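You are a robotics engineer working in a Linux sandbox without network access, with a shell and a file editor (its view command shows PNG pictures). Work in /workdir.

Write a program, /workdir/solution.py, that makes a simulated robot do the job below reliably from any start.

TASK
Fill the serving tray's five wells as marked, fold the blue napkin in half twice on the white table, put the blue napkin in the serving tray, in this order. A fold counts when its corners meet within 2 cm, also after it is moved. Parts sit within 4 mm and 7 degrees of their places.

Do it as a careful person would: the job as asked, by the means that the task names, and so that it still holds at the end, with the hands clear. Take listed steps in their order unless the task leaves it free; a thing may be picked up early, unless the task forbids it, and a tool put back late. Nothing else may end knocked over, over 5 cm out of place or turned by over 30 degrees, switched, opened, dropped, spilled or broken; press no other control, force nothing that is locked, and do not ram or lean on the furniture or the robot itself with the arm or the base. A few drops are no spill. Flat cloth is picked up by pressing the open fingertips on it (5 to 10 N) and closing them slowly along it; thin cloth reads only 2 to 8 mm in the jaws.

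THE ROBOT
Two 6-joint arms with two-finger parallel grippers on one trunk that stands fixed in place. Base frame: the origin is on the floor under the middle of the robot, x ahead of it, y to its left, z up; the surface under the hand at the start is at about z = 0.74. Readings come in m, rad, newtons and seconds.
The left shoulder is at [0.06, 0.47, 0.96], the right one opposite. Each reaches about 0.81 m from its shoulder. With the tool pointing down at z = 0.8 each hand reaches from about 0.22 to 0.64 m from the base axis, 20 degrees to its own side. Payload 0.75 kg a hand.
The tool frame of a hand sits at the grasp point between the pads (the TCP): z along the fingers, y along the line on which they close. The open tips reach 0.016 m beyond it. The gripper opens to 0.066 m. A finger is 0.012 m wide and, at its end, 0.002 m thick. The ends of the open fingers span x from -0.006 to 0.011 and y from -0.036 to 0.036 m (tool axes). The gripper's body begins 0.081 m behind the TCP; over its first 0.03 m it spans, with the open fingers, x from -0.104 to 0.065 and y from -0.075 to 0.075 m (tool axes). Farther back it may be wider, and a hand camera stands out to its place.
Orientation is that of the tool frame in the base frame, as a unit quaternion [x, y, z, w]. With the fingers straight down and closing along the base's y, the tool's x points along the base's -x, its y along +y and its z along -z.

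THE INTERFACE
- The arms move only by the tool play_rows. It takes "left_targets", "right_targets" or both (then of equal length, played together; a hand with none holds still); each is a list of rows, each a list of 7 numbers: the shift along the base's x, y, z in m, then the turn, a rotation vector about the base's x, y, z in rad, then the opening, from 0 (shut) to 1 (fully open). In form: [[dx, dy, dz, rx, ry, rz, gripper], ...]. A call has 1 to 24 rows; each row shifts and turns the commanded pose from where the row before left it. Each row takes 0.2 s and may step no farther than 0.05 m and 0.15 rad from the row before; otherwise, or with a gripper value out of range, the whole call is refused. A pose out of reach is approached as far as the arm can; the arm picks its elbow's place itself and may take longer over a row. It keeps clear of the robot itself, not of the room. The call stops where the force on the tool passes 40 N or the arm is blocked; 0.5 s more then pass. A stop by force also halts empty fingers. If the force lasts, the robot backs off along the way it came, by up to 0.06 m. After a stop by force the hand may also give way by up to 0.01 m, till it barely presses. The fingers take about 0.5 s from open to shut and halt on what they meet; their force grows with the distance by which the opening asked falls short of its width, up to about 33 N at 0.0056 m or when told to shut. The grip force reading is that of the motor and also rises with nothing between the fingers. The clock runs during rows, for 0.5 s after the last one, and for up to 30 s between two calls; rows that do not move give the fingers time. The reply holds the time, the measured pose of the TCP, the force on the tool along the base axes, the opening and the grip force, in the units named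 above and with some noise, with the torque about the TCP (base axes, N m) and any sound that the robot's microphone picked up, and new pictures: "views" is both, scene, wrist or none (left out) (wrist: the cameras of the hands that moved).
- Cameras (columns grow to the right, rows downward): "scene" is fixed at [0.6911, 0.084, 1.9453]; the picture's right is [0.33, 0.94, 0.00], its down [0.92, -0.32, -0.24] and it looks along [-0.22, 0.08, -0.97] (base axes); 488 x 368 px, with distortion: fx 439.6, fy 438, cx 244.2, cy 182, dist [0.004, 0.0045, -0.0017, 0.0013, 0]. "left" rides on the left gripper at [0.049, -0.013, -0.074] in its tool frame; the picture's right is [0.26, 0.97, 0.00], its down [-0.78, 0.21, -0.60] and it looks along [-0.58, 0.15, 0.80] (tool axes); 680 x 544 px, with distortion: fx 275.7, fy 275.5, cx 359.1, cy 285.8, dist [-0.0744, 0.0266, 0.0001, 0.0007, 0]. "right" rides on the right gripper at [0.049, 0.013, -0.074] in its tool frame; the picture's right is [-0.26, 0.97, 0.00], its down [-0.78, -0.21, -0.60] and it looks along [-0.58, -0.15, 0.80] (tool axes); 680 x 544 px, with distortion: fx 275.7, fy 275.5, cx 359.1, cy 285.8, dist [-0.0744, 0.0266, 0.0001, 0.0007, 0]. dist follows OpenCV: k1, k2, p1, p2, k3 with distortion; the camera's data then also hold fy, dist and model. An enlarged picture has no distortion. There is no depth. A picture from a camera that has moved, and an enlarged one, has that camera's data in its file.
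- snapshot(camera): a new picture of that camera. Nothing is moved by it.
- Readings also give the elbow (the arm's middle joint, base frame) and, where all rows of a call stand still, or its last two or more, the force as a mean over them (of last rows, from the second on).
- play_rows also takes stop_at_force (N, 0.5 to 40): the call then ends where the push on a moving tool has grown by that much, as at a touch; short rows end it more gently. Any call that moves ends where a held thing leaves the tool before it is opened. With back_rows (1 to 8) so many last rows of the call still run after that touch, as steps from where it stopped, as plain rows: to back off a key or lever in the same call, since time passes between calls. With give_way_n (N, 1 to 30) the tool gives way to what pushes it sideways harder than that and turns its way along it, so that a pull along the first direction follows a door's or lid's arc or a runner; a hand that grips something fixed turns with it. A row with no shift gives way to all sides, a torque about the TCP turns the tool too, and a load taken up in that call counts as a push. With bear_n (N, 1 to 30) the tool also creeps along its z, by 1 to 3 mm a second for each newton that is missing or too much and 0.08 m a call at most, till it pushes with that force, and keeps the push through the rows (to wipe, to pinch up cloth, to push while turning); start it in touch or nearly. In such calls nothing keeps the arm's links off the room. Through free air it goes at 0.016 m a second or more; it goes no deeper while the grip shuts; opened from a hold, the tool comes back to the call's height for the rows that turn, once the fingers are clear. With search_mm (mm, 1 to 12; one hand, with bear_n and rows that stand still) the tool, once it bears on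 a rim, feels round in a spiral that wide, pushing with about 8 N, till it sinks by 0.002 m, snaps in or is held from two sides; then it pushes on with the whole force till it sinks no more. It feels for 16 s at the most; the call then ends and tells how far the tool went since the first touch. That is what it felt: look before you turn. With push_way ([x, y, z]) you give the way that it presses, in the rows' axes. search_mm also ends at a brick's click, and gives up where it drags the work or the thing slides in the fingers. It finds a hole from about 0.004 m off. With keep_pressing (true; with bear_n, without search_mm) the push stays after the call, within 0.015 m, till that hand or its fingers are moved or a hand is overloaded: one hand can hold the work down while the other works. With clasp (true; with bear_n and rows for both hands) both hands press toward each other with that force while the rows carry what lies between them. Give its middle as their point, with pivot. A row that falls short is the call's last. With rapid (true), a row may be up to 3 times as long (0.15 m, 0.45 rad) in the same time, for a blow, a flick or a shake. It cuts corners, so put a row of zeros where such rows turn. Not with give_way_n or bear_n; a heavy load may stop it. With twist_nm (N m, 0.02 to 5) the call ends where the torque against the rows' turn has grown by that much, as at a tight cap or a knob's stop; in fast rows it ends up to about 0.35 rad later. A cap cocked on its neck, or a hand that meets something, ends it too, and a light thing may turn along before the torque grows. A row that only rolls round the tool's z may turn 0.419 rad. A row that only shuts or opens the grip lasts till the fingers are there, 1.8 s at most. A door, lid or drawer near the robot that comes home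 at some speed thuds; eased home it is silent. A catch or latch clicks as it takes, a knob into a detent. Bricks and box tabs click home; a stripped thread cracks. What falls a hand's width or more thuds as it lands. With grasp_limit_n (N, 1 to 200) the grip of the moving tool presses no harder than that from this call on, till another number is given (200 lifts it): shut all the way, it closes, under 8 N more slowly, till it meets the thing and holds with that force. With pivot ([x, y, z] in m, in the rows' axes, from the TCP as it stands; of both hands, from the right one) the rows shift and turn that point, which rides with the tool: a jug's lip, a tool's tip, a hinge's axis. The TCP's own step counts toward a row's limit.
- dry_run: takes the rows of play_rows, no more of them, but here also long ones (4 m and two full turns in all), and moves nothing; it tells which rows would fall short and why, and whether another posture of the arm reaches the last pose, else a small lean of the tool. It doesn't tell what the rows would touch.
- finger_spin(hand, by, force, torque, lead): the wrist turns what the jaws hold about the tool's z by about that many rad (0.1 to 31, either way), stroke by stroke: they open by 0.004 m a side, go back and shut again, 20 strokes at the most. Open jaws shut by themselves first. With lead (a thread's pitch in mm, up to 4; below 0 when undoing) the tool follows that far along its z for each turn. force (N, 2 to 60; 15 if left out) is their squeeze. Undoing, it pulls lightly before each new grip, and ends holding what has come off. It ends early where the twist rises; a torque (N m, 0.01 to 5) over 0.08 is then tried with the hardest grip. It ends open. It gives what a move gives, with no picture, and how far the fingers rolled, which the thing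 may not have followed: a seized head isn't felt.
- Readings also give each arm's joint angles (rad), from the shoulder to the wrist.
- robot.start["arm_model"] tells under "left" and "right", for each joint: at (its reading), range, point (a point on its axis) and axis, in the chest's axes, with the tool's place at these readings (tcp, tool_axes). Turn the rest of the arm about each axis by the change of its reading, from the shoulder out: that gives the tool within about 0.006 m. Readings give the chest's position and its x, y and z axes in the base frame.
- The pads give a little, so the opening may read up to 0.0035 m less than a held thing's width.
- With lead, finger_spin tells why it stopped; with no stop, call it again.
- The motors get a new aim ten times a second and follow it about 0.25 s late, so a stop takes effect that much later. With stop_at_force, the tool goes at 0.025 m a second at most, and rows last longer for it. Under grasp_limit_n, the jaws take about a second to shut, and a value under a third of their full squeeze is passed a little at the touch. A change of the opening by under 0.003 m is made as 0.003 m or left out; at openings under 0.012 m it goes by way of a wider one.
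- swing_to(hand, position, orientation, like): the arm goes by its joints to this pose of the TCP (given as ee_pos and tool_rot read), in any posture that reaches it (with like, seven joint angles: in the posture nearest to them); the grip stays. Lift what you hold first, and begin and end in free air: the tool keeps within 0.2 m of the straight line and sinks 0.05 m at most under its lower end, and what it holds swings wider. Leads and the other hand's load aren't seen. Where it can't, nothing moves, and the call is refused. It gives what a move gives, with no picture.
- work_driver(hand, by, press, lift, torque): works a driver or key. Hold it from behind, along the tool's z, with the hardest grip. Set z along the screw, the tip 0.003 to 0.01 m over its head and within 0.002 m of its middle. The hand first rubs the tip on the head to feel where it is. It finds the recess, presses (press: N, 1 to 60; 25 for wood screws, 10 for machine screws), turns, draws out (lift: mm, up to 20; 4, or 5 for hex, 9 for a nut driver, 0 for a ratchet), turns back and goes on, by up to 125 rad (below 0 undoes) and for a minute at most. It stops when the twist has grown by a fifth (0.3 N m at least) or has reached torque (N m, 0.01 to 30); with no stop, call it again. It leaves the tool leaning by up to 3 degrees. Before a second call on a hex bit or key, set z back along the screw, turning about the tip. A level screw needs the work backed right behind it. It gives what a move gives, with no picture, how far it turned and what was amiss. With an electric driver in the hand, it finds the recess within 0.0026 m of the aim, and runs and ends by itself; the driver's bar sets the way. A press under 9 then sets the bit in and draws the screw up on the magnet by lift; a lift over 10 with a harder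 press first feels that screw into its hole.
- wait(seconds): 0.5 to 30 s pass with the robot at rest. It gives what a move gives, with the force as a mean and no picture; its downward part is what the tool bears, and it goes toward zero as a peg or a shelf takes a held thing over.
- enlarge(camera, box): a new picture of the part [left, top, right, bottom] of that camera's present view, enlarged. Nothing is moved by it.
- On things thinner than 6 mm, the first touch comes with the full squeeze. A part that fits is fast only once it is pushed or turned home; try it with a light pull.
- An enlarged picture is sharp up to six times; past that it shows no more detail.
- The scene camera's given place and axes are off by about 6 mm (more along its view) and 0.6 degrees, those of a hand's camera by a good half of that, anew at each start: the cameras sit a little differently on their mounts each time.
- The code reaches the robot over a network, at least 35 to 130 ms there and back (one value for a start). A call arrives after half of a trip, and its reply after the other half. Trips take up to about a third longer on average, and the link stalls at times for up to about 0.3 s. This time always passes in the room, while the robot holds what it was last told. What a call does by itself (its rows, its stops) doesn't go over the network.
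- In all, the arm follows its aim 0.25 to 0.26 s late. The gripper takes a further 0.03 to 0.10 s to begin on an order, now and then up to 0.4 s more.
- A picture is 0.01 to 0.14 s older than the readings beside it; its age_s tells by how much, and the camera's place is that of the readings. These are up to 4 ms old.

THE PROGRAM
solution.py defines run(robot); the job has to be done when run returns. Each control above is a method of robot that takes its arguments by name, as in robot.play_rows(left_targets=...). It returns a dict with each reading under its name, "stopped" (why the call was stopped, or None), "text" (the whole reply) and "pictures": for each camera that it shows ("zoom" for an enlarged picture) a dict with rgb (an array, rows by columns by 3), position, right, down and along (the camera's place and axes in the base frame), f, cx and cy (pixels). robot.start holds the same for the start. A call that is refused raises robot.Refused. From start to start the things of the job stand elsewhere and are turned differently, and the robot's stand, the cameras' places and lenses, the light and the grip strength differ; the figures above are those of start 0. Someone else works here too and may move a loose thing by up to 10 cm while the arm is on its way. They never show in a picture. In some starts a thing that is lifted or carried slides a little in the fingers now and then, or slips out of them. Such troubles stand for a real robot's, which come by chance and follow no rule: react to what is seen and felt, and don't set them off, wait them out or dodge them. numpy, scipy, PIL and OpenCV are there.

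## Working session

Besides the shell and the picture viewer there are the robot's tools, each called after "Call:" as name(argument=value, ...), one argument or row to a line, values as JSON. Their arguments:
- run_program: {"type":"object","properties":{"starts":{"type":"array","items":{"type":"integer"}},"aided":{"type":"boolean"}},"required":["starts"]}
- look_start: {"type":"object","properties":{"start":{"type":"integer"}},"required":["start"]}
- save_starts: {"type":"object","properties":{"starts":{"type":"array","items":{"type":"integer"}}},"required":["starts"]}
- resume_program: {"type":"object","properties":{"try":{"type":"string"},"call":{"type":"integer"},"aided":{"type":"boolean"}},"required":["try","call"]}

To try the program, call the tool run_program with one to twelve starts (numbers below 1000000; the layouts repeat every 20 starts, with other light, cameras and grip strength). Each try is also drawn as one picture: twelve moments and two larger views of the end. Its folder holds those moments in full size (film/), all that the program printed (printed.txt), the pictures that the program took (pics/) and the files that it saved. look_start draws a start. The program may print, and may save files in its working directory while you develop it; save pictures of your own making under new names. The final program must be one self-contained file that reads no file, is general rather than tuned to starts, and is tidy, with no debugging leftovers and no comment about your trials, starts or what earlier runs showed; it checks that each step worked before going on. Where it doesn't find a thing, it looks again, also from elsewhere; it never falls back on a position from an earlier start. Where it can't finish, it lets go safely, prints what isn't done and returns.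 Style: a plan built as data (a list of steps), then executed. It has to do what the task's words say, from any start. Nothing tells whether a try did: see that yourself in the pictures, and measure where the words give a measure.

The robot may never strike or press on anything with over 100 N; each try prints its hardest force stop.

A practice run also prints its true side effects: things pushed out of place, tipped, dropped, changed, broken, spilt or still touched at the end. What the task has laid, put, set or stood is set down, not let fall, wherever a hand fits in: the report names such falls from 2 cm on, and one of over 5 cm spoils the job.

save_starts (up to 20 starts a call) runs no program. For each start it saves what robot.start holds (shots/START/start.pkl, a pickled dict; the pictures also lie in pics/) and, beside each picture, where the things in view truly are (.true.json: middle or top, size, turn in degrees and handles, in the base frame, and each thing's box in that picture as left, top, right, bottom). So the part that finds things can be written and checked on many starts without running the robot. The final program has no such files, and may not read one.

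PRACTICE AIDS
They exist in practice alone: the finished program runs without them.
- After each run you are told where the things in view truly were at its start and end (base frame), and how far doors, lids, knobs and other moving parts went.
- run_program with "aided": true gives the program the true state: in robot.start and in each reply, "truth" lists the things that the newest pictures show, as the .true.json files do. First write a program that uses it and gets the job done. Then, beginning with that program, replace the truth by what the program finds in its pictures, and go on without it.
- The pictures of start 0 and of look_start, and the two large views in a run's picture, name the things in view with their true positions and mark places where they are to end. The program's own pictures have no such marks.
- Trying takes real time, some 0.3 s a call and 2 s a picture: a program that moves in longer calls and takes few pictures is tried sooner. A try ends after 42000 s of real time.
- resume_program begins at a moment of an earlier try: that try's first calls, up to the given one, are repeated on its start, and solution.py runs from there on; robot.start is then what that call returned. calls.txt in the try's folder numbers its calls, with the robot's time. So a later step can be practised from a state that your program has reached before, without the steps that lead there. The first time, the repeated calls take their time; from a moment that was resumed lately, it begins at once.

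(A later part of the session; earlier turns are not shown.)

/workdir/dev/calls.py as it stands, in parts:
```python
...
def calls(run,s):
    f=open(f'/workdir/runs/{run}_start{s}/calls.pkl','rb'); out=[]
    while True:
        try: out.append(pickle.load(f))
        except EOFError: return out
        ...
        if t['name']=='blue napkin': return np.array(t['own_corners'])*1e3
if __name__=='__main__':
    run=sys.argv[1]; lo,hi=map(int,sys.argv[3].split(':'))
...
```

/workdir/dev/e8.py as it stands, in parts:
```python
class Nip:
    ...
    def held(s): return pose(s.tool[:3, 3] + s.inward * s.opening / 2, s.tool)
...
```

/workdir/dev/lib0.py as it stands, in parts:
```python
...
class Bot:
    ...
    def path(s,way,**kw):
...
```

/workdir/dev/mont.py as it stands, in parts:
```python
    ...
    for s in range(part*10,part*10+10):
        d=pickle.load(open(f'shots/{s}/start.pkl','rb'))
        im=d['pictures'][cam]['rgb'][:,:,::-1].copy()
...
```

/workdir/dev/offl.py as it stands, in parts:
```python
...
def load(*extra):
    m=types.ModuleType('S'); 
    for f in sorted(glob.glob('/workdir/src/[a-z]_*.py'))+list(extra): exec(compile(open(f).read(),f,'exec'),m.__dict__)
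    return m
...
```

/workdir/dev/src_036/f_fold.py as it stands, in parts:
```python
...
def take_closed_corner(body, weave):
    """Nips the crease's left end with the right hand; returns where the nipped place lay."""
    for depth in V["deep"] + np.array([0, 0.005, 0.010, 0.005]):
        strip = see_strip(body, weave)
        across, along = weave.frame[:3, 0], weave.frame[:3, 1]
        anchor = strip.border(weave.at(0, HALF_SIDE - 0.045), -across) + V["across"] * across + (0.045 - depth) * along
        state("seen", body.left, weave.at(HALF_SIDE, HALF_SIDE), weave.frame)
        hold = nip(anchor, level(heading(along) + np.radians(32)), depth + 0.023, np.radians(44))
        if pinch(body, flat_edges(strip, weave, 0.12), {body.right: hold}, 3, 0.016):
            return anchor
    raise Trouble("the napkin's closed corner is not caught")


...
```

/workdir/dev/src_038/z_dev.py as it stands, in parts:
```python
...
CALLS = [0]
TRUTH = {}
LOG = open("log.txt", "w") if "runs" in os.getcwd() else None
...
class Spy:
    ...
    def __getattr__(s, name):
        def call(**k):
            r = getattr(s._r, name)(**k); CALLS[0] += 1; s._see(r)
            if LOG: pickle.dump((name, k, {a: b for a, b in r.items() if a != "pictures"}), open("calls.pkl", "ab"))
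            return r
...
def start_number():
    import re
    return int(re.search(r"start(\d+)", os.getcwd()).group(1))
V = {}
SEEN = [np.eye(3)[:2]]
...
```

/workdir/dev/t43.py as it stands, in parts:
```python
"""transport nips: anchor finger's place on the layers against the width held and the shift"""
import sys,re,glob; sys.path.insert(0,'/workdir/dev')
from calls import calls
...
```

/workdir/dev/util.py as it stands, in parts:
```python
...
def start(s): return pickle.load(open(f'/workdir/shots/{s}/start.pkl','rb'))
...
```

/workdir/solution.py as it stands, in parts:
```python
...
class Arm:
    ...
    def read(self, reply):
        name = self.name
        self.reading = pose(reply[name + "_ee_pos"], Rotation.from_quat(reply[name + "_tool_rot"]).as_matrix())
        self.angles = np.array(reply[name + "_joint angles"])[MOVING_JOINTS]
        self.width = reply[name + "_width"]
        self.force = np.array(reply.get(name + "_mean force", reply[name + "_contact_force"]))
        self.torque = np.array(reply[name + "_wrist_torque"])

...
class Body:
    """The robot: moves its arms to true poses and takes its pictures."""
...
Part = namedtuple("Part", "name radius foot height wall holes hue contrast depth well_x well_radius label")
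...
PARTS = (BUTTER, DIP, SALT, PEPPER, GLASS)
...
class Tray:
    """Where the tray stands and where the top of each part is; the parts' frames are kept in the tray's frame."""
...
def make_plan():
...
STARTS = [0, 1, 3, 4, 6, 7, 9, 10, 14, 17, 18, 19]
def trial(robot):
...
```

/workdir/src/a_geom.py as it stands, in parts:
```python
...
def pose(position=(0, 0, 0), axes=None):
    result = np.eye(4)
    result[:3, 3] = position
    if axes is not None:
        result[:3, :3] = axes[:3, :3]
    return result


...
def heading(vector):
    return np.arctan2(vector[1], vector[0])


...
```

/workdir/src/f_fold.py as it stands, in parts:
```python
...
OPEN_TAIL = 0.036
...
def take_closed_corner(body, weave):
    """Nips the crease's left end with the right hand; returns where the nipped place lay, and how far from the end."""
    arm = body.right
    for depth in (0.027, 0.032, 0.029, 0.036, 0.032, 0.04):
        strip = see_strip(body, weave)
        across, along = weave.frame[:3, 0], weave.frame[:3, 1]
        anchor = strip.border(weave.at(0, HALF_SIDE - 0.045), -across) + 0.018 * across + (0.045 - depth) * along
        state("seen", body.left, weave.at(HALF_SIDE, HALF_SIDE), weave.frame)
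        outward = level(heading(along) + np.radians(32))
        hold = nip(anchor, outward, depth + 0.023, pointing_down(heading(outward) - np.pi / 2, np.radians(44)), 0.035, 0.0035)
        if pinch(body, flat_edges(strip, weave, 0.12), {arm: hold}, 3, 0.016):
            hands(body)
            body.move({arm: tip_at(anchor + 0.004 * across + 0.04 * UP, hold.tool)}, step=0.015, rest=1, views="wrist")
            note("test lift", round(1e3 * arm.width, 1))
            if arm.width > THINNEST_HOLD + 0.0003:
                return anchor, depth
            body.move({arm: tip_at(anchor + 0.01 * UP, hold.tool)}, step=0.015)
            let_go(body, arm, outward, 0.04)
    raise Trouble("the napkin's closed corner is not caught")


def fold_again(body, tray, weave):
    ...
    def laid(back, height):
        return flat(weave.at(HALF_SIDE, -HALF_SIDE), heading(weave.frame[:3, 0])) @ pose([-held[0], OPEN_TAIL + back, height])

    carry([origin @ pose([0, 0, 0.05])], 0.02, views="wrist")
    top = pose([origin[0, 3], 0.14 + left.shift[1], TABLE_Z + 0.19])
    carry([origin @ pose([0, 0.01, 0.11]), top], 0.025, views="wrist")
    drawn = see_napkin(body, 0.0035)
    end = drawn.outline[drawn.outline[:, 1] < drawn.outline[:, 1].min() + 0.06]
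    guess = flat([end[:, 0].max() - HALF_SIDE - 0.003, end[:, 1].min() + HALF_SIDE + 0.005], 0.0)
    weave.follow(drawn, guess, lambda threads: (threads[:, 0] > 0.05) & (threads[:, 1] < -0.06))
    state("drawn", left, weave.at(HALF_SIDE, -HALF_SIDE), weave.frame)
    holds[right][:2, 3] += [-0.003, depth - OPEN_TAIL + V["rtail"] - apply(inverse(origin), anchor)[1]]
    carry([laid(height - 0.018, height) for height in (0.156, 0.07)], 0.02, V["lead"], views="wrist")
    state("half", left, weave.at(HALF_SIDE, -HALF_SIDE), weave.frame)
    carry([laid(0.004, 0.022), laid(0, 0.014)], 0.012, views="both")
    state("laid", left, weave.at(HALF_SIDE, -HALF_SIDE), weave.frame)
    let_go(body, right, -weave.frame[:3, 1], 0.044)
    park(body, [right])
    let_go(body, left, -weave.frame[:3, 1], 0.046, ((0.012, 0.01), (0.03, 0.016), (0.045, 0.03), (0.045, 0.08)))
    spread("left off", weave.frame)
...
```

```bash
cd /workdir && cat > dev/ck.py <<'EOF'
class Keeper(pickle.Pickler):
    def persistent_id(s, o):
        if isinstance(o, Spy): return "robot"
        if isinstance(o, Part): return "part:" + o.name
        if isinstance(o, type) and globals().get(o.__name__) is o and o.__module__ == Part.__module__: return "class:" + o.__name__
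def checkpoint(path, index, body, tray, weave):
    body.overview._blurred = {}
    with open(path, "wb") as f: Keeper(f).dump((index, body, tray, weave, SEEN[0], CALLS[0], dict(TRUTH)))
def restore(path, spy):
    class Loader(pickle.Unpickler):
        def persistent_load(s, p):
            return spy if p == "robot" else next(x for x in PARTS if x.name == p[5:]) if p.startswith("part:") else globals()[p[6:]]
    index, body, tray, weave, SEEN[0], CALLS[0], truth = Loader(open(path, "rb")).load()
    TRUTH.update(truth)
    return index, body, tray, weave
def drive(robot, variant, skip=lambda step: False):
    """The whole plan, or a queued job (dev/jobs/START_*.json: run, call, V, do) from a checkpoint."""
    import glob, json
    s = start_number(); spy = Spy(robot); plan = make_plan(); first = 0; job = None
    V.update(json.load(open("/workdir/dev/V.json")))
    if robot.start["t"] > 0:
        for f in sorted(glob.glob(f"/workdir/dev/jobs/{s}_*.json")):
            try: os.rename(f, f + ".taken"); job = json.load(open(f + ".taken")); break
            except OSError: pass
        first, body, tray, weave = restore(f"/workdir/runs/{job['run']}_start{s}/ck_{job['call']}.pkl", spy)
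        plan = [step._replace(things=(weave,)) if step.things and isinstance(step.things[0], Weave) else step for step in plan]
        V.update(job["V"]); say("JOB", job)
        if job.get("do"): return globals()[job["do"]](body, tray, weave)
    else:
        if LOG: pickle.dump(robot.start, open("start.pkl", "wb"))
        body, tray, weave = Body(spy), Tray(), plan[-1].things[0]; V.update(variant(s))
    say("VARIANT", V)
    for index, step in list(enumerate(plan))[first:(job or {}).get("until")]:
        if not job and skip(step): continue
        say("STEP", step.what, CALLS[0])
        if LOG and not job: checkpoint(f"ck_{CALLS[0]}.pkl", index, body, tray, weave)
        try: step.action(body, tray, *step.things)
        except Trouble as t:
            if step.action is not fill_well: raise
            say("TROUBLE", t)
    say("DONE")
EOF
cat dev/ck.py >> src/z_dev.py
cat > dev/replay.py <<'EOF'
"""replays a try offline with its own solution.py and writes checkpoints; usage replay.py RUN STARTS"""
import sys, os, json, glob, pickle, types; sys.path.insert(0,'/workdir/dev')
import numpy as np, cv2
from calls import calls
def picture(f):
    j=json.load(open(f[:-4]+'.json')); j={k:np.array(v) if isinstance(v,list) else v for k,v in j.items()}; j['rgb']=cv2.imread(f)[...,::-1].copy(); return j
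class Over(BaseException): pass
class Recorded:
    class Refused(Exception): pass
    def __init__(s,run,n):
        s.d=f'/workdir/runs/{run}_start{n}'; s.c=calls(run,n); s.i=0; s.worst=0
        s.start=pickle.load(open(s.d+'/start.pkl' if os.path.exists(s.d+'/start.pkl') else f'/workdir/shots/{n}/start.pkl','rb'))
        s.start['pictures']={k:picture(f'{s.d}/pics/000_{k}.png') for k in ('scene','left','right')}
    def __getattr__(s,name):
        def call(**k):
            if s.i>=len(s.c): raise Over
            n,k0,r=s.c[s.i]; s.i+=1
            if n!=name or any(np.shape(k.get(a))!=np.shape(k0[a]) for a in k0): print('DIVERGED at',s.i,n,name); raise Over
            s.worst=max([s.worst]+[abs(np.array(k[a])-k0[a]).max() for a in k if a.endswith('targets')])
            return {**r,'pictures':{os.path.basename(f)[4:-4]:picture(f) for f in glob.glob(f'{s.d}/pics/{s.i:03d}_*.png')}}
        return call
def module(path):
    m=types.ModuleType('S'); exec(compile(open(path).read(),path,'exec'),m.__dict__); return m
if __name__=='__main__':
    run=sys.argv[1]
    for n in map(int,sys.argv[2].split(',')):
        r=Recorded(run,n); S=module(r.d+'/solution.py'); exec(open('/workdir/dev/ck.py').read(),S.__dict__); S.start_number=lambda:n
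        for t in r.c[1][2].get('truth',[]): S.TRUTH.setdefault(t['name'],t)
        def say(*a):
            if a and a[0]=='STEP':
                f=sys._getframe(1).f_locals; plan=S.PLAN
                S.checkpoint(f'{r.d}/ck_{S.CALLS[0]}.pkl',[p.what for p in plan].index(a[1]),f['body'],f['tray'],plan[-1].things[0])
        S.PLAN=S.make_plan(); S.make_plan=lambda:S.PLAN; S.say=say
        try: S.trial(r)
        except (Over,S.Trouble) as e: print(repr(e))
        print(n,'calls',r.i,'of',len(r.c),'worst',r.worst,sorted(int(f.split('ck_')[1][:-4]) for f in glob.glob(r.d+'/ck_*')),flush=True)
EOF
export OMP_NUM_THREADS=1 OPENBLAS_NUM_THREADS=1; time (python3 dev/replay.py 039 57,40,41,43,44,46 & python3 dev/replay.py 039 47,49,50,54,58,59; wait)
```

```text
DIVERGED at 6 play_rows snapshot
Over()
57 calls 6 of 178 worst 0 [0]
DIVERGED at 6 play_rows snapshot
Over()
47 calls 6 of 157 worst 0 [0]
DIVERGED at 6 play_rows snapshot
Over()
40 calls 6 of 250 worst 0 [0]
DIVERGED at 6 play_rows snapshot
Over()
49 calls 6 of 207 worst 0 [0]
DIVERGED at 6 play_rows snapshot
Over()
41 calls 6 of 266 worst 0 [0]
DIVERGED at 6 play_rows snapshot
Over()
50 calls 6 of 242 worst 0 [0]
DIVERGED at 6 play_rows snapshot
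Over()
43 calls 6 of 343 worst 0 [0]
DIVERGED at 6 play_rows snapshot
Over()
54 calls 6 of 167 worst 0 [0]
DIVERGED at 6 play_rows snapshot
Over()
44 calls 6 of 175 worst 0 [0]
DIVERGED at 6 play_rows snapshot
Over()
58 calls 6 of 179 worst 0 [0]
DIVERGED at 6 play_rows snapshot
Over()
46 calls 6 of 248 worst 0 [0]
DIVERGED at 6 play_rows snapshot
Over()
59 calls 6 of 192 worst 0 [0]
real	0m20.689s
user	0m35.815s
sys	0m4.892s
```

```bash
cd /workdir && python3 - <<'EOF'
s=open('dev/replay.py').read()
s=s.replace("""        s.start['pictures']=""","""        ids=sorted({int(os.path.basename(x).split('_')[0]) for x in glob.glob(s.d+'/pics/*.png')})[1:]
        s.ids=dict(zip([i for i,(a,k,r) in enumerate(s.c,1) if a in('snapshot','enlarge') or k.get('views') not in (None,'none')],ids))
        s.start['pictures']=""").replace("{s.i:03d}","{s.ids.get(s.i,999):03d}")
open('dev/replay.py','w').write(s)
EOF
export OMP_NUM_THREADS=1 OPENBLAS_NUM_THREADS=1; time (python3 dev/replay.py 039 57,40,41,43,44,46 & python3 dev/replay.py 039 47,49,50,54,58,59; wait)
```

```text
Trouble('a part has left its well')
47 calls 157 of 157 worst 0 [0, 5, 17, 31, 43, 58, 72, 89, 100, 135, 151]
Trouble("the napkin's closed corner is not caught")
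57 calls 178 of 178 worst 0 [0, 5, 33, 46, 59, 73, 85, 116, 127]
Trying again: the juice glass or the tray has moved.
49 calls 207 of 207 worst 0 [0, 5, 27, 41, 53, 64, 100, 117, 128, 185, 201]
Trying again: the butter pot or the tray has moved.
Trying again: the dip pot or the tray has moved.
Trying again: the dip pot or the tray has moved.
Trying again: the salt shaker or the tray has moved.
Trouble('a part has left its well')
40 calls 250 of 250 worst 0 [0, 5, 38, 99, 129, 140, 154, 182, 193, 228, 244]
Trying again: the dip pot is caught on the rim.
Trying again: the salt shaker is caught on the rim.
50 calls 242 of 242 worst 0 [0, 5, 19, 63, 115, 132, 145, 166, 177, 220, 236]
54 calls 167 of 167 worst 0 [0, 5, 22, 39, 51, 62, 82, 99, 110, 145, 161]
Trying again: the pepper shaker or the tray has moved.
Trying again: the pepper shaker or the tray has moved.
Trying again: the juice glass or the tray has moved.
Trouble('a part has left its well')
41 calls 266 of 266 worst 0 [0, 5, 18, 34, 57, 106, 175, 198, 209, 244, 260]
Trying again: the butter pot or the tray has moved.
58 calls 179 of 179 worst 0 [0, 5, 41, 52, 63, 74, 91, 108, 119, 157, 173]
Trying again: the salt shaker or the tray has moved.
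Trying again: the salt shaker or the tray has moved.
59 calls 192 of 192 worst 0 [0, 5, 16, 30, 78, 89, 109, 132, 143, 170, 186]
Trying again: the pepper shaker or the tray has moved.
Trying again: the pepper shaker or the tray has moved.
Trying again: the pepper shaker or the tray has moved.
Trying again: the pepper shaker or the tray has moved.
Trying again: the pepper shaker or the tray has moved.
Trying again: the pepper shaker or the tray has moved.
Trying again: the pepper shaker or the tray has moved.
Trouble('a part has left its well')
43 calls 343 of 343 worst 0 [0, 5, 18, 31, 47, 188, 263, 280, 291, 318, 334]
44 calls 175 of 175 worst 0 [0, 5, 19, 40, 56, 70, 81, 115, 126, 153, 169]
Trying again: the dip pot is caught on the rim.
Trying again: the pepper shaker or the tray has moved.
46 calls 248 of 248 worst 0 [0, 5, 17, 84, 98, 131, 144, 180, 191, 226, 242]
real	4m32.450s
user	7m26.054s
sys	0m10.700s
```

```bash
cd /workdir && python3 - <<'EOF'
def edit(path, pairs):
    s = open(path).read()
    for a, b in pairs:
        assert s.count(a) == 1, (path, a, s.count(a))
        s = s.replace(a, b)
    open(path, "w").write(s)
edit("src/f_fold.py", [
('for depth in (0.027, 0.032, 0.029, 0.036, 0.032, 0.04):', 'for depth in V["depths"]:'),
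('+ 0.018 * across +', '+ V["across"] * across +'),
('heading(along) + np.radians(32))', 'heading(along) + np.radians(V["ryaw"]))'),
('np.radians(44)), 0.035, 0.0035)', 'np.radians(V["rlean"])), V["rtilt"], V["rlag"])'),
('{arm: hold}, 3, 0.016)', '{arm: hold}, V["rforce"], 0.016)'),
('pose([-held[0], OPEN_TAIL', 'pose([-held[0] - 0.004, OPEN_TAIL'),
('+= [-0.003, depth', '+= [V["rx"], depth'),
])
EOF
cat > dev/V.json <<'EOF'
{"rtail": 0.0, "lead": 0.02, "spine": 0.034, "tilt": 0.157, "lag": 0.005, "more": 0.012, "rx": -0.005,
 "depths": [0.027, 0.032, 0.029, 0.036, 0.032, 0.04], "across": 0.018, "ryaw": 32, "rlean": 44, "rtilt": 0.035, "rlag": 0.0035, "rforce": 3}
EOF
cat > dev/e22.py <<'EOF'
def nip_trial(body, tray, weave):
    V["depths"] = V["depths"][:V.get("tries", 1)]
    try: take_closed_corner(body, weave); print("CAUGHT", round(1e3 * body.right.width, 1))
    except Trouble as t: print("MISSED", t)
def trial(robot): drive(robot, lambda s: {})
EOF
cat > dev/job.py <<'EOF'
"""queues jobs: job.py RUN STEP_INDEX 'starts' do 'V json' ['V json' ...]; prints try and call for each"""
import sys, json, glob, os, time
run, step, starts, do = sys.argv[1:5]; os.makedirs('/workdir/dev/jobs', exist_ok=True)
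for s in starts.split(','):
    cks = sorted(int(f.split('ck_')[1][:-4]) for f in glob.glob(f'/workdir/runs/{run}_start{s}/ck_*'))
    call = cks[int(step)]
    for v in sys.argv[5:]:
        job = {"run": run, "call": call, "V": json.loads(v)}
        if do.isdigit(): job["until"] = int(do)
        elif do != '-': job["do"] = do
        json.dump(job, open(f'/workdir/dev/jobs/{s}_{time.time():.4f}.json', 'w')); time.sleep(0.001)
    print(f'{run}_start{s}', call, 'x', len(sys.argv[5:]))
EOF
dev/build.sh dev/e22.py; python3 dev/job.py 039 8 57,50,54,47 nip_trial '{"across": 0.025}'
```

```text
built
039_start57 127 x 1
039_start50 177 x 1
039_start54 110 x 1
039_start47 100 x 1
```

Call:
resume_program(
  try="039_start57",
  call=127,
  aided=true,
)

```text
start 57: the program ran to its end; ended at 278 s after 8 calls; force stops 0; side effects: tt napkin is still touched; picture: runs/041_start57/film.png
truly, at the start (base frame, m): serving tray middle [0.561, 0.351, 0.756], turned 78.0 degrees; juice glass middle [0.588, 0.432, 0.786], turned 78.0 degrees; green dip pot middle [0.672, 0.369, 0.769], turned 78.0 degrees; yellow butter pot middle [0.652, 0.271, 0.767], turned 78.0 degrees; white salt shaker middle [0.552, 0.256, 0.773], turned 78.0 degrees; black pepper shaker middle [0.569, 0.339, 0.773], turned 78.0 degrees; blue napkin middle [0.495, -0.02, 0.74], its own corners [[0.311, 0.169, 0.741], [0.309, -0.194, 0.741], [0.67, -0.203, 0.741], [0.672, 0.161, 0.741]], 100% lying open; white table top [0.57, 0.13, 0.74], turned -90.0 degrees; serving tray top [0.602, 0.343, 0.746], turned 78.0 degrees; red screw cap middle [0.33, -0.428, 0.757], turned 0.0 degrees
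truly, at the end (base frame, m): serving tray middle [0.561, 0.352, 0.756], turned 78.0 degrees; juice glass middle [0.414, 0.268, 0.798], turned 54.0 degrees; green dip pot middle [0.426, 0.337, 0.781], turned 43.0 degrees; yellow butter pot middle [0.439, 0.397, 0.779], turned 92.0 degrees; white salt shaker middle [0.45, 0.449, 0.785], turned 103.0 degrees; black pepper shaker middle [0.461, 0.495, 0.785], turned 103.0 degrees; blue napkin middle [0.428, -0.116, 0.743], its own corners [[0.515, 0.064, 0.76], [0.506, -0.291, 0.741], [0.505, -0.295, 0.741], [0.506, 0.055, 0.764]], 49% lying open; white table top [0.57, 0.13, 0.74], turned -90.0 degrees; serving tray top [0.602, 0.343, 0.746], turned 78.0 degrees; red screw cap middle [0.33, -0.428, 0.757], turned 0.0 degrees
CAUGHT 1.8
```

Call:
resume_program(
  try="039_start54",
  call=110,
  aided=true,
)

```text
start 54: the program ran to its end; ended at 236 s after 8 calls; force stops 0; side effects: tt napkin is still touched; picture: runs/042_start54/film.png
truly, at the start (base frame, m): serving tray middle [0.528, 0.38, 0.756], turned -174.0 degrees; juice glass middle [0.442, 0.38, 0.786], turned -174.0 degrees; green dip pot middle [0.476, 0.48, 0.769], turned -174.0 degrees; yellow butter pot middle [0.576, 0.491, 0.767], turned -174.0 degrees; white salt shaker middle [0.621, 0.4, 0.773], turned -174.0 degrees; black pepper shaker middle [0.537, 0.391, 0.773], turned -174.0 degrees; blue napkin middle [0.434, -0.046, 0.74], its own corners [[0.232, 0.123, 0.741], [0.268, -0.239, 0.741], [0.627, -0.209, 0.741], [0.59, 0.152, 0.741]], 100% lying open; white table top [0.52, 0.13, 0.74], turned -90.0 degrees; serving tray top [0.523, 0.421, 0.746], turned -174.0 degrees
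truly, at the end (base frame, m): serving tray middle [0.528, 0.38, 0.756], turned -174.0 degrees; juice glass middle [0.653, 0.265, 0.798], turned 175.0 degrees; green dip pot middle [0.585, 0.258, 0.781], turned 150.0 degrees; yellow butter pot middle [0.522, 0.249, 0.779], turned 162.0 degrees; white salt shaker middle [0.471, 0.244, 0.785], turned 162.0 degrees; black pepper shaker middle [0.422, 0.241, 0.785], turned 163.0 degrees; blue napkin middle [0.428, -0.096, 0.744], its own corners [[0.511, 0.085, 0.762], [0.511, -0.269, 0.741], [0.509, -0.274, 0.741], [0.503, 0.077, 0.762]], 48% lying open; white table top [0.52, 0.13, 0.74], turned -90.0 degrees; serving tray top [0.523, 0.421, 0.746], turned -174.0 degrees
CAUGHT 1.8
```

```bash
cd /workdir; ls -dt runs/* | head -3; for d in $(ls -dt runs/* | head -2); do stat -c '%w %y' $d/log.txt; cut -c1-170 $d/log.txt; done
```

```text
runs/042_start54
runs/041_start57
runs/039_start46
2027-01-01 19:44:35.288158672 +0000 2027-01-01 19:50:12.736172905 +0000
JOB {'run': '039', 'call': 110, 'V': {'across': 0.025}, 'do': 'nip_trial'}
[111] t=222.4 (284) | r [ 239.5 -497.  1002. ] e[-0.3  2.5  2.3] F[ 1.  0. -2.] w60.6 
AT seen tip off [-43, -30, 10] corners from goal [[2, 0, 23], [2, -359, 1], [0, -365, 1], [-7, -7, 23]] top 0.769 w 2.0
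[114] t=227.3 (300) | r [307.2  58.7 843.1] e[-1.5  3.9  3.3] F[ 0. -4.  3.] w51.6 
    bearings right 135 0.96 1.9 [  3.2  -2.7   0.4 -10.   -2.   -8.6] [0. 0. 0.]
[115] t=228.6 (304) | r [337.7  71.7 776.9] e[ 0.  -0.1  1.9] F[-2. -7.  3.] w51.6 
[116] t=231.3 (312) | r [337.8  73.8 761.6] e[  0.    1.7 -13.7] F[-4. -8.  7.] w51.3 
    pressed right [-0.4  0.8  2.6] [ 0.2 -0.1  0. ]
[117] t=234.7 (331) | r [351.3  64.  761.5] e[-2.4 13.3  0.3] F[1. 7. 7.] w1.8 
    closed right [-2.5 15.2  3.7] [ 1.8 -1.2  1.2] WIDTH 1.8
    NAPKIN closed [[511, 85, 762], [511, -266, 741], [510, -271, 741], [502, 77, 762]] 0.769 0.48 d03 d12 d01 d23 d02 d13 12 5 352 349 357 344
    hands 51 [-108, 6, -3] [-102.  -36.  -23.] [-82.  23. 108.]
[118] t=236.1 (337) | r [360.   43.2 786.7] e[ 3.7 -9.3 -7.2] F[ 3.  7. -6.] w1.8 
    test lift 1.8
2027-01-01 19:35:34.080135845 +0000 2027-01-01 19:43:32.608156029 +0000
JOB {'run': '039', 'call': 127, 'V': {'across': 0.025}, 'do': 'nip_trial'}
[128] t=263.6 (415) | r [ 244.8 -498.5 1002. ] e[4.8 1.3 2.2] F[6. 1. 2.] w60.2 
AT seen tip off [-46, -30, 10] corners from goal [[0, -1, 21], [2, -362, 1], [1, -366, 1], [-10, -10, 25]] top 0.768 w 2.0
[131] t=268.5 (437) | r [325.1  25.5 843.3] e[6.1 0.9 3.5] F[-0. -3.  2.] w51.2 
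    bearings right 119 0.88 1.3 [ 0.9 -1.6  0.5 -5.6 -2.   0.2] [0. 0. 0.]
[132] t=269.9 (441) | r [350.9  39.5 778.6] e[ 2.7 -1.3  3.6] F[-4. -8.  6.] w51.2 
[133] t=272.7 (454) | r [350.4  42.2 761.2] e[  2.5   1.6 -13.5] F[-3. -8.  7.] w51.2 
    pressed right [1.6 0.1 2.2] [ 0.3  0.3 -0.3]
[134] t=276.2 (472) | r [362.4  30.4 761.8] e[-2.9 12.7  2. ] F[1. 6. 6.] w1.8 
    closed right [-1.8 12.6  3.9] [ 1.4 -0.4  1. ] WIDTH 1.8
    NAPKIN closed [[515, 64, 761], [507, -285, 741], [506, -289, 741], [506, 55, 764]] 0.768 0.5 d03 d12 d01 d23 d02 d13 13 4 350 345 354 341
    hands 50 [-107, 5, -3] [-107.  -36.  -14.] [-82.  25. 106.]
[135] t=277.6 (479) | r [369.9  12.7 784.2] e[ 3.4 -8.6 -9.5] F[ 4.  8. -7.] w1.8 
    test lift 1.8
```

```bash
cd /workdir && ls && ls src dev && wc -l src/*.py && cat dev/V.json && ls dev/jobs
```

```text
__pycache__
dev
pics
runs
shots
solution.py
src
start0
dev:
V.json
base.py
build.sh
calls.py
ck.py
clean.py
col.py
e.py
e1.py
e10.py
e11.py
e12.py
e13.py
e14.py
e15.py
e16.py
e17.py
e18.py
e18m.py
e19.py
e2.py
e20.py
e21.py
e22.py
e3.py
e3a.py
e3b.py
e4.py
e5.py
e6.py
e7.py
e8.py
e9.py
ear.py
ear2.py
errm.py
fake.py
fing.pkl
fing.py
fing2.py
fric.py
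job.py
jobs
lag.pkl
lag.py
lag2.py
layouts.txt
lib0.py
m_left0.png
m_left1.png
m_right0.png
m_right1.png
m_scene0.png
m_scene1.png
mont.py
nip.py
o0.png
o5.png
o9.png
offl.py
old_b_arm.py
old_cloth_see.py
optb.py
pic.py
pic2.py
play.pkl
rec.py
recpic.py
replay.py
sag.npy
scoop.py
sol_033.py
sq.py
src_032
src_033
src_036
src_037
src_038
stiff.npy
sum.py
synth.py
t.png
t1.py
t10.py
t11.py
t12.py
t13.py
t14.py
t15.py
t16.py
t17.py
t18.py
t19.py
t2.py
t20.py
t21.py
t22.py
t23.py
t24.py
t25.py
t26.py
t27.py
t28.py
t29.py
t3.py
t30.py
t31.py
t32.py
t33.py
t34.py
t35.py
t36.py
t37.py
t38.py
t39.py
t4.py
t40.py
t41.py
t42.py
t43.py
t5.py
t6.py
t7.py
t8.py
t9.py
t_a.png
t_b.png
tile.py
traym.py
util.py

src:
a_geom.py
b_arm.py
c_cloth_see.py
d_tray_see.py
e_fill.py
f_fold.py
g_carry.py
z_dev.py
   251 src/a_geom.py
   425 src/b_arm.py
   165 src/c_cloth_see.py
   186 src/d_tray_see.py
   320 src/e_fill.py
   389 src/f_fold.py
   113 src/g_carry.py
   109 src/z_dev.py
  1958 total
{"rtail": 0.0, "lead": 0.02, "spine": 0.034, "tilt": 0.157, "lag": 0.005, "more": 0.012, "rx": -0.005,
 "depths": [0.027, 0.032, 0.029, 0.036, 0.032, 0.04], "across": 0.018, "ryaw": 32, "rlean": 44, "rtilt": 0.035, "rlag": 0.0035, "rforce": 3}
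47_1798832121.8718.json
50_1798832121.8691.json
54_1798832121.8704.json.taken
57_1798832121.8679.json.taken
```

```bash
cd /workdir && cat src/e_fill.py
```

```text
# ---------------------------------------------------------------- filling the wells

DOWN = [0, 0, -1]
PAD = np.array([0.0025, 0.0, 0.0])
CRUISE_Z = TABLE_Z + 0.138
PARKS = {"left": ([0.24, 0.56, 1.0], [0.12, 0.70, 1.0]), "right": ([0.24, -0.50, 1.0], [0.12, -0.66, 1.0])}
ROBOT_PLATE = np.array([[[-0.3, -0.7, 0.0], [0.19, 0.7, 0.84]]])
HAND_BOXES = np.array([[[-0.026, -0.076, -0.098], [0.026, 0.076, -0.068]], [[-0.106, -0.023, -0.135], [-0.03, 0.023, -0.092]],
                       [[0.02, -0.03, -0.088], [0.066, 0.03, -0.062]], [[-0.03, -0.03, -0.23], [0.03, 0.03, -0.098]]])
HAND_POINTS = np.concatenate([grid(*np.linspace(low, high, 5).T) for low, high in HAND_BOXES])


def hand_points(opening):
    """Points on the hand, in the tool's frame."""
    fingers = [(x, side * (opening / 2 + 0.003 + 0.34 * back), TIP[2] - back) for back in np.arange(0, 0.085, 0.007)
               for x in np.linspace(-0.002 - 0.35 * back, 0.009 + 0.2 * back, 3) for side in (-1, 1)]
    return np.r_[HAND_POINTS, fingers]


def box_distance(points, boxes):
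    beyond = np.maximum(boxes[:, 0] - points[:, None], points[:, None] - boxes[:, 1])
    return np.linalg.norm(np.maximum(beyond, 0), axis=2).min()


def cruising(arm, tool):
    """This pose, raised if need be till the hand clears all that stands on the table."""
    return arm.leaning(raised(tool, max(0.0, CRUISE_Z - tool[2, 3])), spare=0.008)


def park(body, arms, place=0):
    """Takes the hands out of the scene camera's way."""
    body.travel({arm: [cruising(arm, arm.tool), pose(PARKS[arm.name][place], pointing_down(-0.3 * arm.hand))] for arm in arms})


class Tray:
    """Where the tray stands and where the top of each part is; the parts' frames are kept in the tray's frame."""

    def __init__(self):
        self.frame, self.tops, self.seated = np.eye(4), {}, set()

    def top(self, part):
        return self.frame @ self.tops[part]

    def seat(self, part):
        """Where the part's top is when it stands in its well."""
        return self.frame @ pose([part.well_x, WELL_Y, WELL_FLOOR + part.height])

    def is_seated(self, view, part):
        top, match = refine_top(view, part, self.seat(part), np.eye(6)[:2], 0.006)
        note("seated?", part.name, round(match, 2), 1e3 * gap(self.seat(part), top)[:2])
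        return match > LEAST_MATCH and np.linalg.norm(gap(self.seat(part), top)[:2]) < 0.004

    def put(self, part, top):
        self.tops[part] = inverse(self.frame) @ top

    def survey(self, body):
        """Finds the tray and its parts from above, with the arms parked elsewhere if something is missing."""
        for place in range(2):
            park(body, body.arms.values(), place)
            rough = spot_tray(body.scene_view())
            view = body.scene_view(apply(rough, np.c_[CORNER_SIGNS * (TRAY_HALF + 0.04), np.zeros(4)]))
            found = fit_tray(view, rough)
            if found is None:
                continue
            self.frame, shift = found
            body.scene_shift += shift
            view.camera[:3, 3] += shift
            tops = {part: self.seat(part) for part in PARTS if self.is_seated(view, part)}
            self.seated = set(tops)
            for reach in (0.17, 0.28):
                missing = [part for part in PARTS if part not in tops]
                tops.update(spot_parts(view, missing, self.frame, reach, tops))
            self.tops = {part: inverse(self.frame) @ top for part, top in tops.items()}
            if len(tops) == len(PARTS):
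                break
        if not self.tops:
            raise Trouble("the tray and its parts are not in sight")
        return view

    def look(self, body, arm, loose=0.001):
        """The hand camera's picture, placed by the tray's edges in it; None if they are not where they should be."""
        view = body.hand_view(arm)
        for part in self.tops:
            ends = [apply(self.top(part), part.radius * ring(12) - UP * depth) for depth in (0, part.height)]
            cv2.fillConvexPoly(view.hidden, cv2.convexHull(view.project(np.concatenate(ends)).astype(np.int32)), 1)
        for slide in (loose, 0.004):
            moved = arm.take_bearings(view, lambda eye: tray_edges(apply(inverse(self.frame), eye)).moved(self.frame), slide)
            if moved is not None:
                self.frame = moved @ self.frame
                return body.hand_view(arm)
        return None

    def clearance(self, points, apart=None):
        """How near these points come to the tray and the parts other than apart."""
        local = apply(inverse(self.frame), points)
        distances = [box_distance(local, TRAY_BOXES)]
        for part, top in self.tops.items():
            if part != apart:
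                beyond = np.c_[np.linalg.norm(local[:, :2] - top[:2, 3], axis=1) - part.radius, local[:, 2] - top[2, 3]]
                distances.append(np.linalg.norm(np.maximum(beyond, 0), axis=1).min())
        return min(distances)


def get_bearings(body, tray):
    """Finds the tray and the parts, learns how the left hand truly lies, and tells the two shakers apart."""
    arm, views = body.left, [tray.survey(body)]
    for turned, aside in ((-0.7, 0.03), (0.7, -0.03), (0.0, 0.06), (-1.4, -0.06)):
        middle = tray.frame[:3, 3] + UP * 0.165
        yaw = arm.bearing(middle) + turned
        over = arm.leaning(pose(middle + aside * np.cross(UP, level(arm.bearing(middle))), pointing_down(yaw)), spare=0.03)
        body.travel({arm: over}, {arm: FULL_OPENING}, views="wrist")
        views += filter(None, [tray.look(body, arm)])
        if len(views) > 2:
            break
    if len(views) < 2:
        raise Trouble("the left hand's camera does not find the tray")
    loose = [part for part in (PEPPER, SALT) if part in tray.tops and part not in tray.seated]
    lights = sorted((side_light(views, part, tray.top(part)), index) for index, part in enumerate(loose))
    note("shakers", lights)
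    if len(loose) == 2:
        tray.tops[PEPPER], tray.tops[SALT] = [tray.tops[loose[index]] for _, index in lights]
    elif loose and not tray.seated & {PEPPER, SALT}:
        tray.tops[SALT if lights[0][0] > 0.24 else PEPPER] = tray.tops.pop(loose[0])


def holding(part, top, axes):
    """The tool's pose when it holds the part whose top is there."""
    return pose(top[:3, 3] - UP * part.depth - axes[:3, :3] @ PAD, axes)


def wide_opening(part):
    return min(FULL_OPENING, 2 * part.radius + 0.022)


def choose_grips(arm, tray, part, tried):
    """The tool's axes for taking the part and for seating it: equally leant, in reach, clear, and with a good view.

    Those like the tried ones are shunned.
    """
    landmarks = apply(tray.frame, tray_edges(UP).points)

    def options(top, lean, opening):
        for yaw in np.radians(np.arange(0, 360, 12)):
            tool = holding(part, top, pointing_down(yaw, lean))
            if not arm.reaches(tool, 0.012):
                continue
            points = apply(tool, hand_points(opening))
            room = min(tray.clearance(points, part), box_distance(points, ROBOT_PLATE))
            seen = apply(inverse(tool @ arm.mount), landmarks)
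            in_view = (abs(seen[:, 0]) < 1.1 * seen[:, 2]) & (abs(seen[:, 1] + 0.6 * seen[:, 2]) < 0.4 * seen[:, 2])
            if room > 0.002:
                again = sum(np.linalg.norm(gap(tool, other)) < 0.3 for other in tried)
                strain = 12 * max(0.0, arm.span(tool) - 0.54)
                yield 0.008 / min(room, 0.014) + 20 / (in_view.sum() + 8) + 0.4 * again + strain, arm.angles_for(tool)[5], tool

    choices = []
    for lean in np.radians([0, 8, -8, 16, -16, 22, -22, 28, -28, 33, -33, 38, -38, 43, -43]):
        if choices and min(choice[0] for choice in choices) < 1.4 + 1.5 * abs(lean):
            break
        if part.holes and lean < -0.3:
            continue
        places = list(options(tray.seat(part), lean, 2 * part.radius + 0.008))
        for cost, roll, pick in options(tray.top(part), lean, wide_opening(part)) if places else ():
            choices += [(cost + more + 1.5 * abs(lean) + 0.2 * abs(end - roll) + 0.05 * abs(roll - arm.angles[5]), pick, place)
                        for more, end, place in places if abs(end - roll) < 2.2]
    if not choices:
        raise Trouble(f"there is no room to hold the {part.name}")
    cost, pick, place = min(choices, key=lambda choice: choice[0])
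    note("grips", part.name, round(cost, 2), "lean", np.degrees(np.arccos(min(1, -pick[2, 2]))).round(), np.sign(pick[2, 0]), np.degrees([arm.angles_for(t)[5] for t in (pick, place)]), "room", round(1e3 * tray.clearance(apply(pick, hand_points(wide_opening(part))), part)), round(1e3 * tray.clearance(apply(place, hand_points(2 * part.radius + 0.008)), part)))
    return pick, place


def take_part(body, tray, part, axes):
    """Grips the part where it stands; returns the frame of its top in the tool's frame, or None if that failed."""
    arm = body.left

    def over(height):
        return raised(holding(part, tray.top(part), axes), height + part.depth + TIP[2])

    def sight(*searches):
        view, top = tray.look(body, arm) or body.hand_view(arm), tray.top(part)
        for match, reach in searches:
            top, score = refine_top(view, part, top, np.eye(6)[:2], reach, match)
            note("sighted", part.name, round(score, 2), 1e3 * gap(tray.top(part), top)[:2], 1e3 * gap(holding(part, top, axes), arm.tool)[:3])
            if score < LEAST_MATCH:
                return False
        tray.put(part, top)
        return True

    body.travel({arm: [cruising(arm, arm.tool), cruising(arm, over(0.02)), over(0.02)]}, {arm: wide_opening(part)}, views="wrist")
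    if not sight((top_match, 0.015)):
        return None
    if np.linalg.norm(gap(arm.tool, over(0.02))[:2]) > 0.006:
        body.travel({arm: over(0.016)})
    body.ease(arm, PAD, apply(over(0.005), PAD), 0.012, views="wrist")
    if not sight((top_match, 0.005), (close_match, 0.003)):
        return None
    goal = apply(tray.top(part), -UP * part.depth)
    if not body.ease(arm, PAD, goal, 0.012) and apply(arm.tool, PAD)[2] < goal[2] + 0.005:
        body.grip({arm: 0.0}, rows=3, views="wrist")
        if abs(arm.width - 2 * part.radius + 0.001) < 0.005 and sight((close_match, 0.005)):
            return inverse(arm.tool) @ tray.top(part)
        body.grip({arm: wide_opening(part)})
    body.move({arm: raised(arm.tool, 0.04)}, step=0.02)
    return None


def carry_way(arm, tray, part, held, goal):
    """The lowest way to the goal on which the hand and the part in it clear the other things."""
    foot = apply(held, np.concatenate([part.radius * ring(12) - UP * share * part.height for share in (0.5, 1)]))
    points = np.r_[hand_points(arm.width), foot]
    for height in np.arange(goal[2, 3], goal[2, 3] + 0.09, 0.008):
        ends = [raised(tool, max(0.0, height - tool[2, 3])) for tool in (arm.tool, goal)]
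        if min(tray.clearance(apply(tool, points), part) for tool in straight(*ends, 0.01)[:-1] or ends) > 0.012:
            break
    return [*ends, goal]


def find_in_hand(view, part, top, across):
    """The frame of the held part's top, expected at top, with across the line on which the fingers close.

    None if the part has tilted or slid too far to be seated.
    """
    ways = np.array([[*np.cross(across, UP), 0, 0, 0], [*UP, 0, 0, 0], [0, 0, 0, *(25 * across)]])
    slid, best = refine_top(view, part, top, ways if part.wall else np.eye(6)[:2], 0.008, close_match)
    same, step = close_match(view, part, top, np.zeros((1, 6)), 0.0008)[0], gap(top, slid)
    note("in hand", round(same, 2), round(best, 2), 1e3 * step)
    if same > max(LEAST_MATCH, best - 0.15):
        return top
    slight = np.linalg.norm(step[3:]) < 0.06 if part.wall else np.linalg.norm(step[:2]) < 0.001
    return slid if slight and best > LEAST_MATCH else None


def seat_part(body, tray, part, held, axes):
    """Lowers the held part into its well and lets go; False, with the hand raised, if it slides or does not go in."""
    arm, depth = body.left, BLOCK_TOP - WELL_FLOOR

    def over_well():
        top = pose(tray.seat(part)[:3, 3] + UP * (depth + 0.018), axes[:3, :3] @ held[:3, :3])
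        return nudged(top, np.r_[0, 0, 0, np.cross(top[:3, 2], UP)]) @ inverse(held)

    def rim():
        return apply(tray.frame, [part.well_x, WELL_Y, BLOCK_TOP])

    def foot():
        """The place of the part's foot from the middle of the well's rim, by a look at both."""
        nonlocal held
        tray.put(part, arm.tool @ held)
        view = tray.look(body, arm) if arm.width > part.radius else None
        top = view and find_in_hand(view, part, arm.tool @ held, arm.tool[:3, 1])
        if top is None:
            raise Trouble(f"the {part.name} or the tray has moved")
        held = inverse(arm.tool) @ top
        note("foot", part.name, 1e3 * (apply(top, -UP * part.height) - rim()))
        return apply(top, -UP * part.height) - rim()

    def lower(height):
        body.ease(arm, apply(held, -UP * part.height), rim() + UP * height, 0.004, views="wrist")
        return foot()

    def enters():
        for height in (0.006, 0.004, 0.003, 0.002):
            if np.linalg.norm(lower(height)[:2]) < 0.0008:
                break
        return lower(-0.005)[2] < -0.0025

    try:
        body.travel({arm: carry_way(arm, tray, part, held, over_well())}, step=0.03, views="wrist")
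        if np.linalg.norm(foot()[:2]) > 0.006:
            body.travel({arm: over_well()})
        lower(0.011)
        if not any(enters() for _ in range(3)):
            raise Trouble(f"the {part.name} is caught on the rim")
    except Trouble as trouble:
        print(f"Trying again: {trouble}.")
        note("NOT SEATED", trouble)
        body.move({arm: raised(arm.tool, 0.03)}, step=0.015)
        return False
    body.ease(arm, apply(held, -UP * part.height), rim() + UP * (0.001 - depth), 0.004)
    body.grip({arm: 2 * part.radius + 0.008}, rows=2)
    body.travel({arm: raised(arm.aim_tool, 0.045)}, step=0.015, views="wrist")
    tray.put(part, tray.seat(part))
    return True


def put_back(body, tray, part, held, grip):
    """Stands the held part where it was taken; grip is the tool's pose of that moment in the tray's frame."""
    arm = body.left
    if arm.width > part.radius and tray.look(body, arm) is None:
        tray.survey(body)
    if arm.width > part.radius:
        body.travel({arm: carry_way(arm, tray, part, held, raised(tray.frame @ grip, 0.045))}, step=0.03)
        body.travel({arm: raised(tray.frame @ grip, 0.012)}, step=0.015)
        body.grip({arm: 0.0}, rows=7, bear_n=2, push_way=DOWN)
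    body.grip({arm: wide_opening(part)}, rows=4)
    body.move({arm: raised(arm.tool, 0.045)}, step=0.015)


def fill_well(body, tray, part):
    """Takes the part to its well; if it is not where it was seen, slides or is lost, it is sought and taken again."""
    arm, tried = body.left, []
    for attempt in range(7):
        if attempt:
            get_bearings(body, tray)
        if part in tray.tops and part not in tray.seated:
            pick, place = choose_grips(arm, tray, part, tried)
            tried += [pick, place]
            held = take_part(body, tray, part, pick)
            if held is None:
                continue
            grip = inverse(tray.frame) @ arm.tool
            if not seat_part(body, tray, part, held, place):
                put_back(body, tray, part, held, grip)
            elif tray.is_seated(tray.look(body, arm) or body.hand_view(arm), part):
                tray.seated.add(part)
        if part in tray.seated:
            return
    raise Trouble(f"the {part.name} is not in its well")
```

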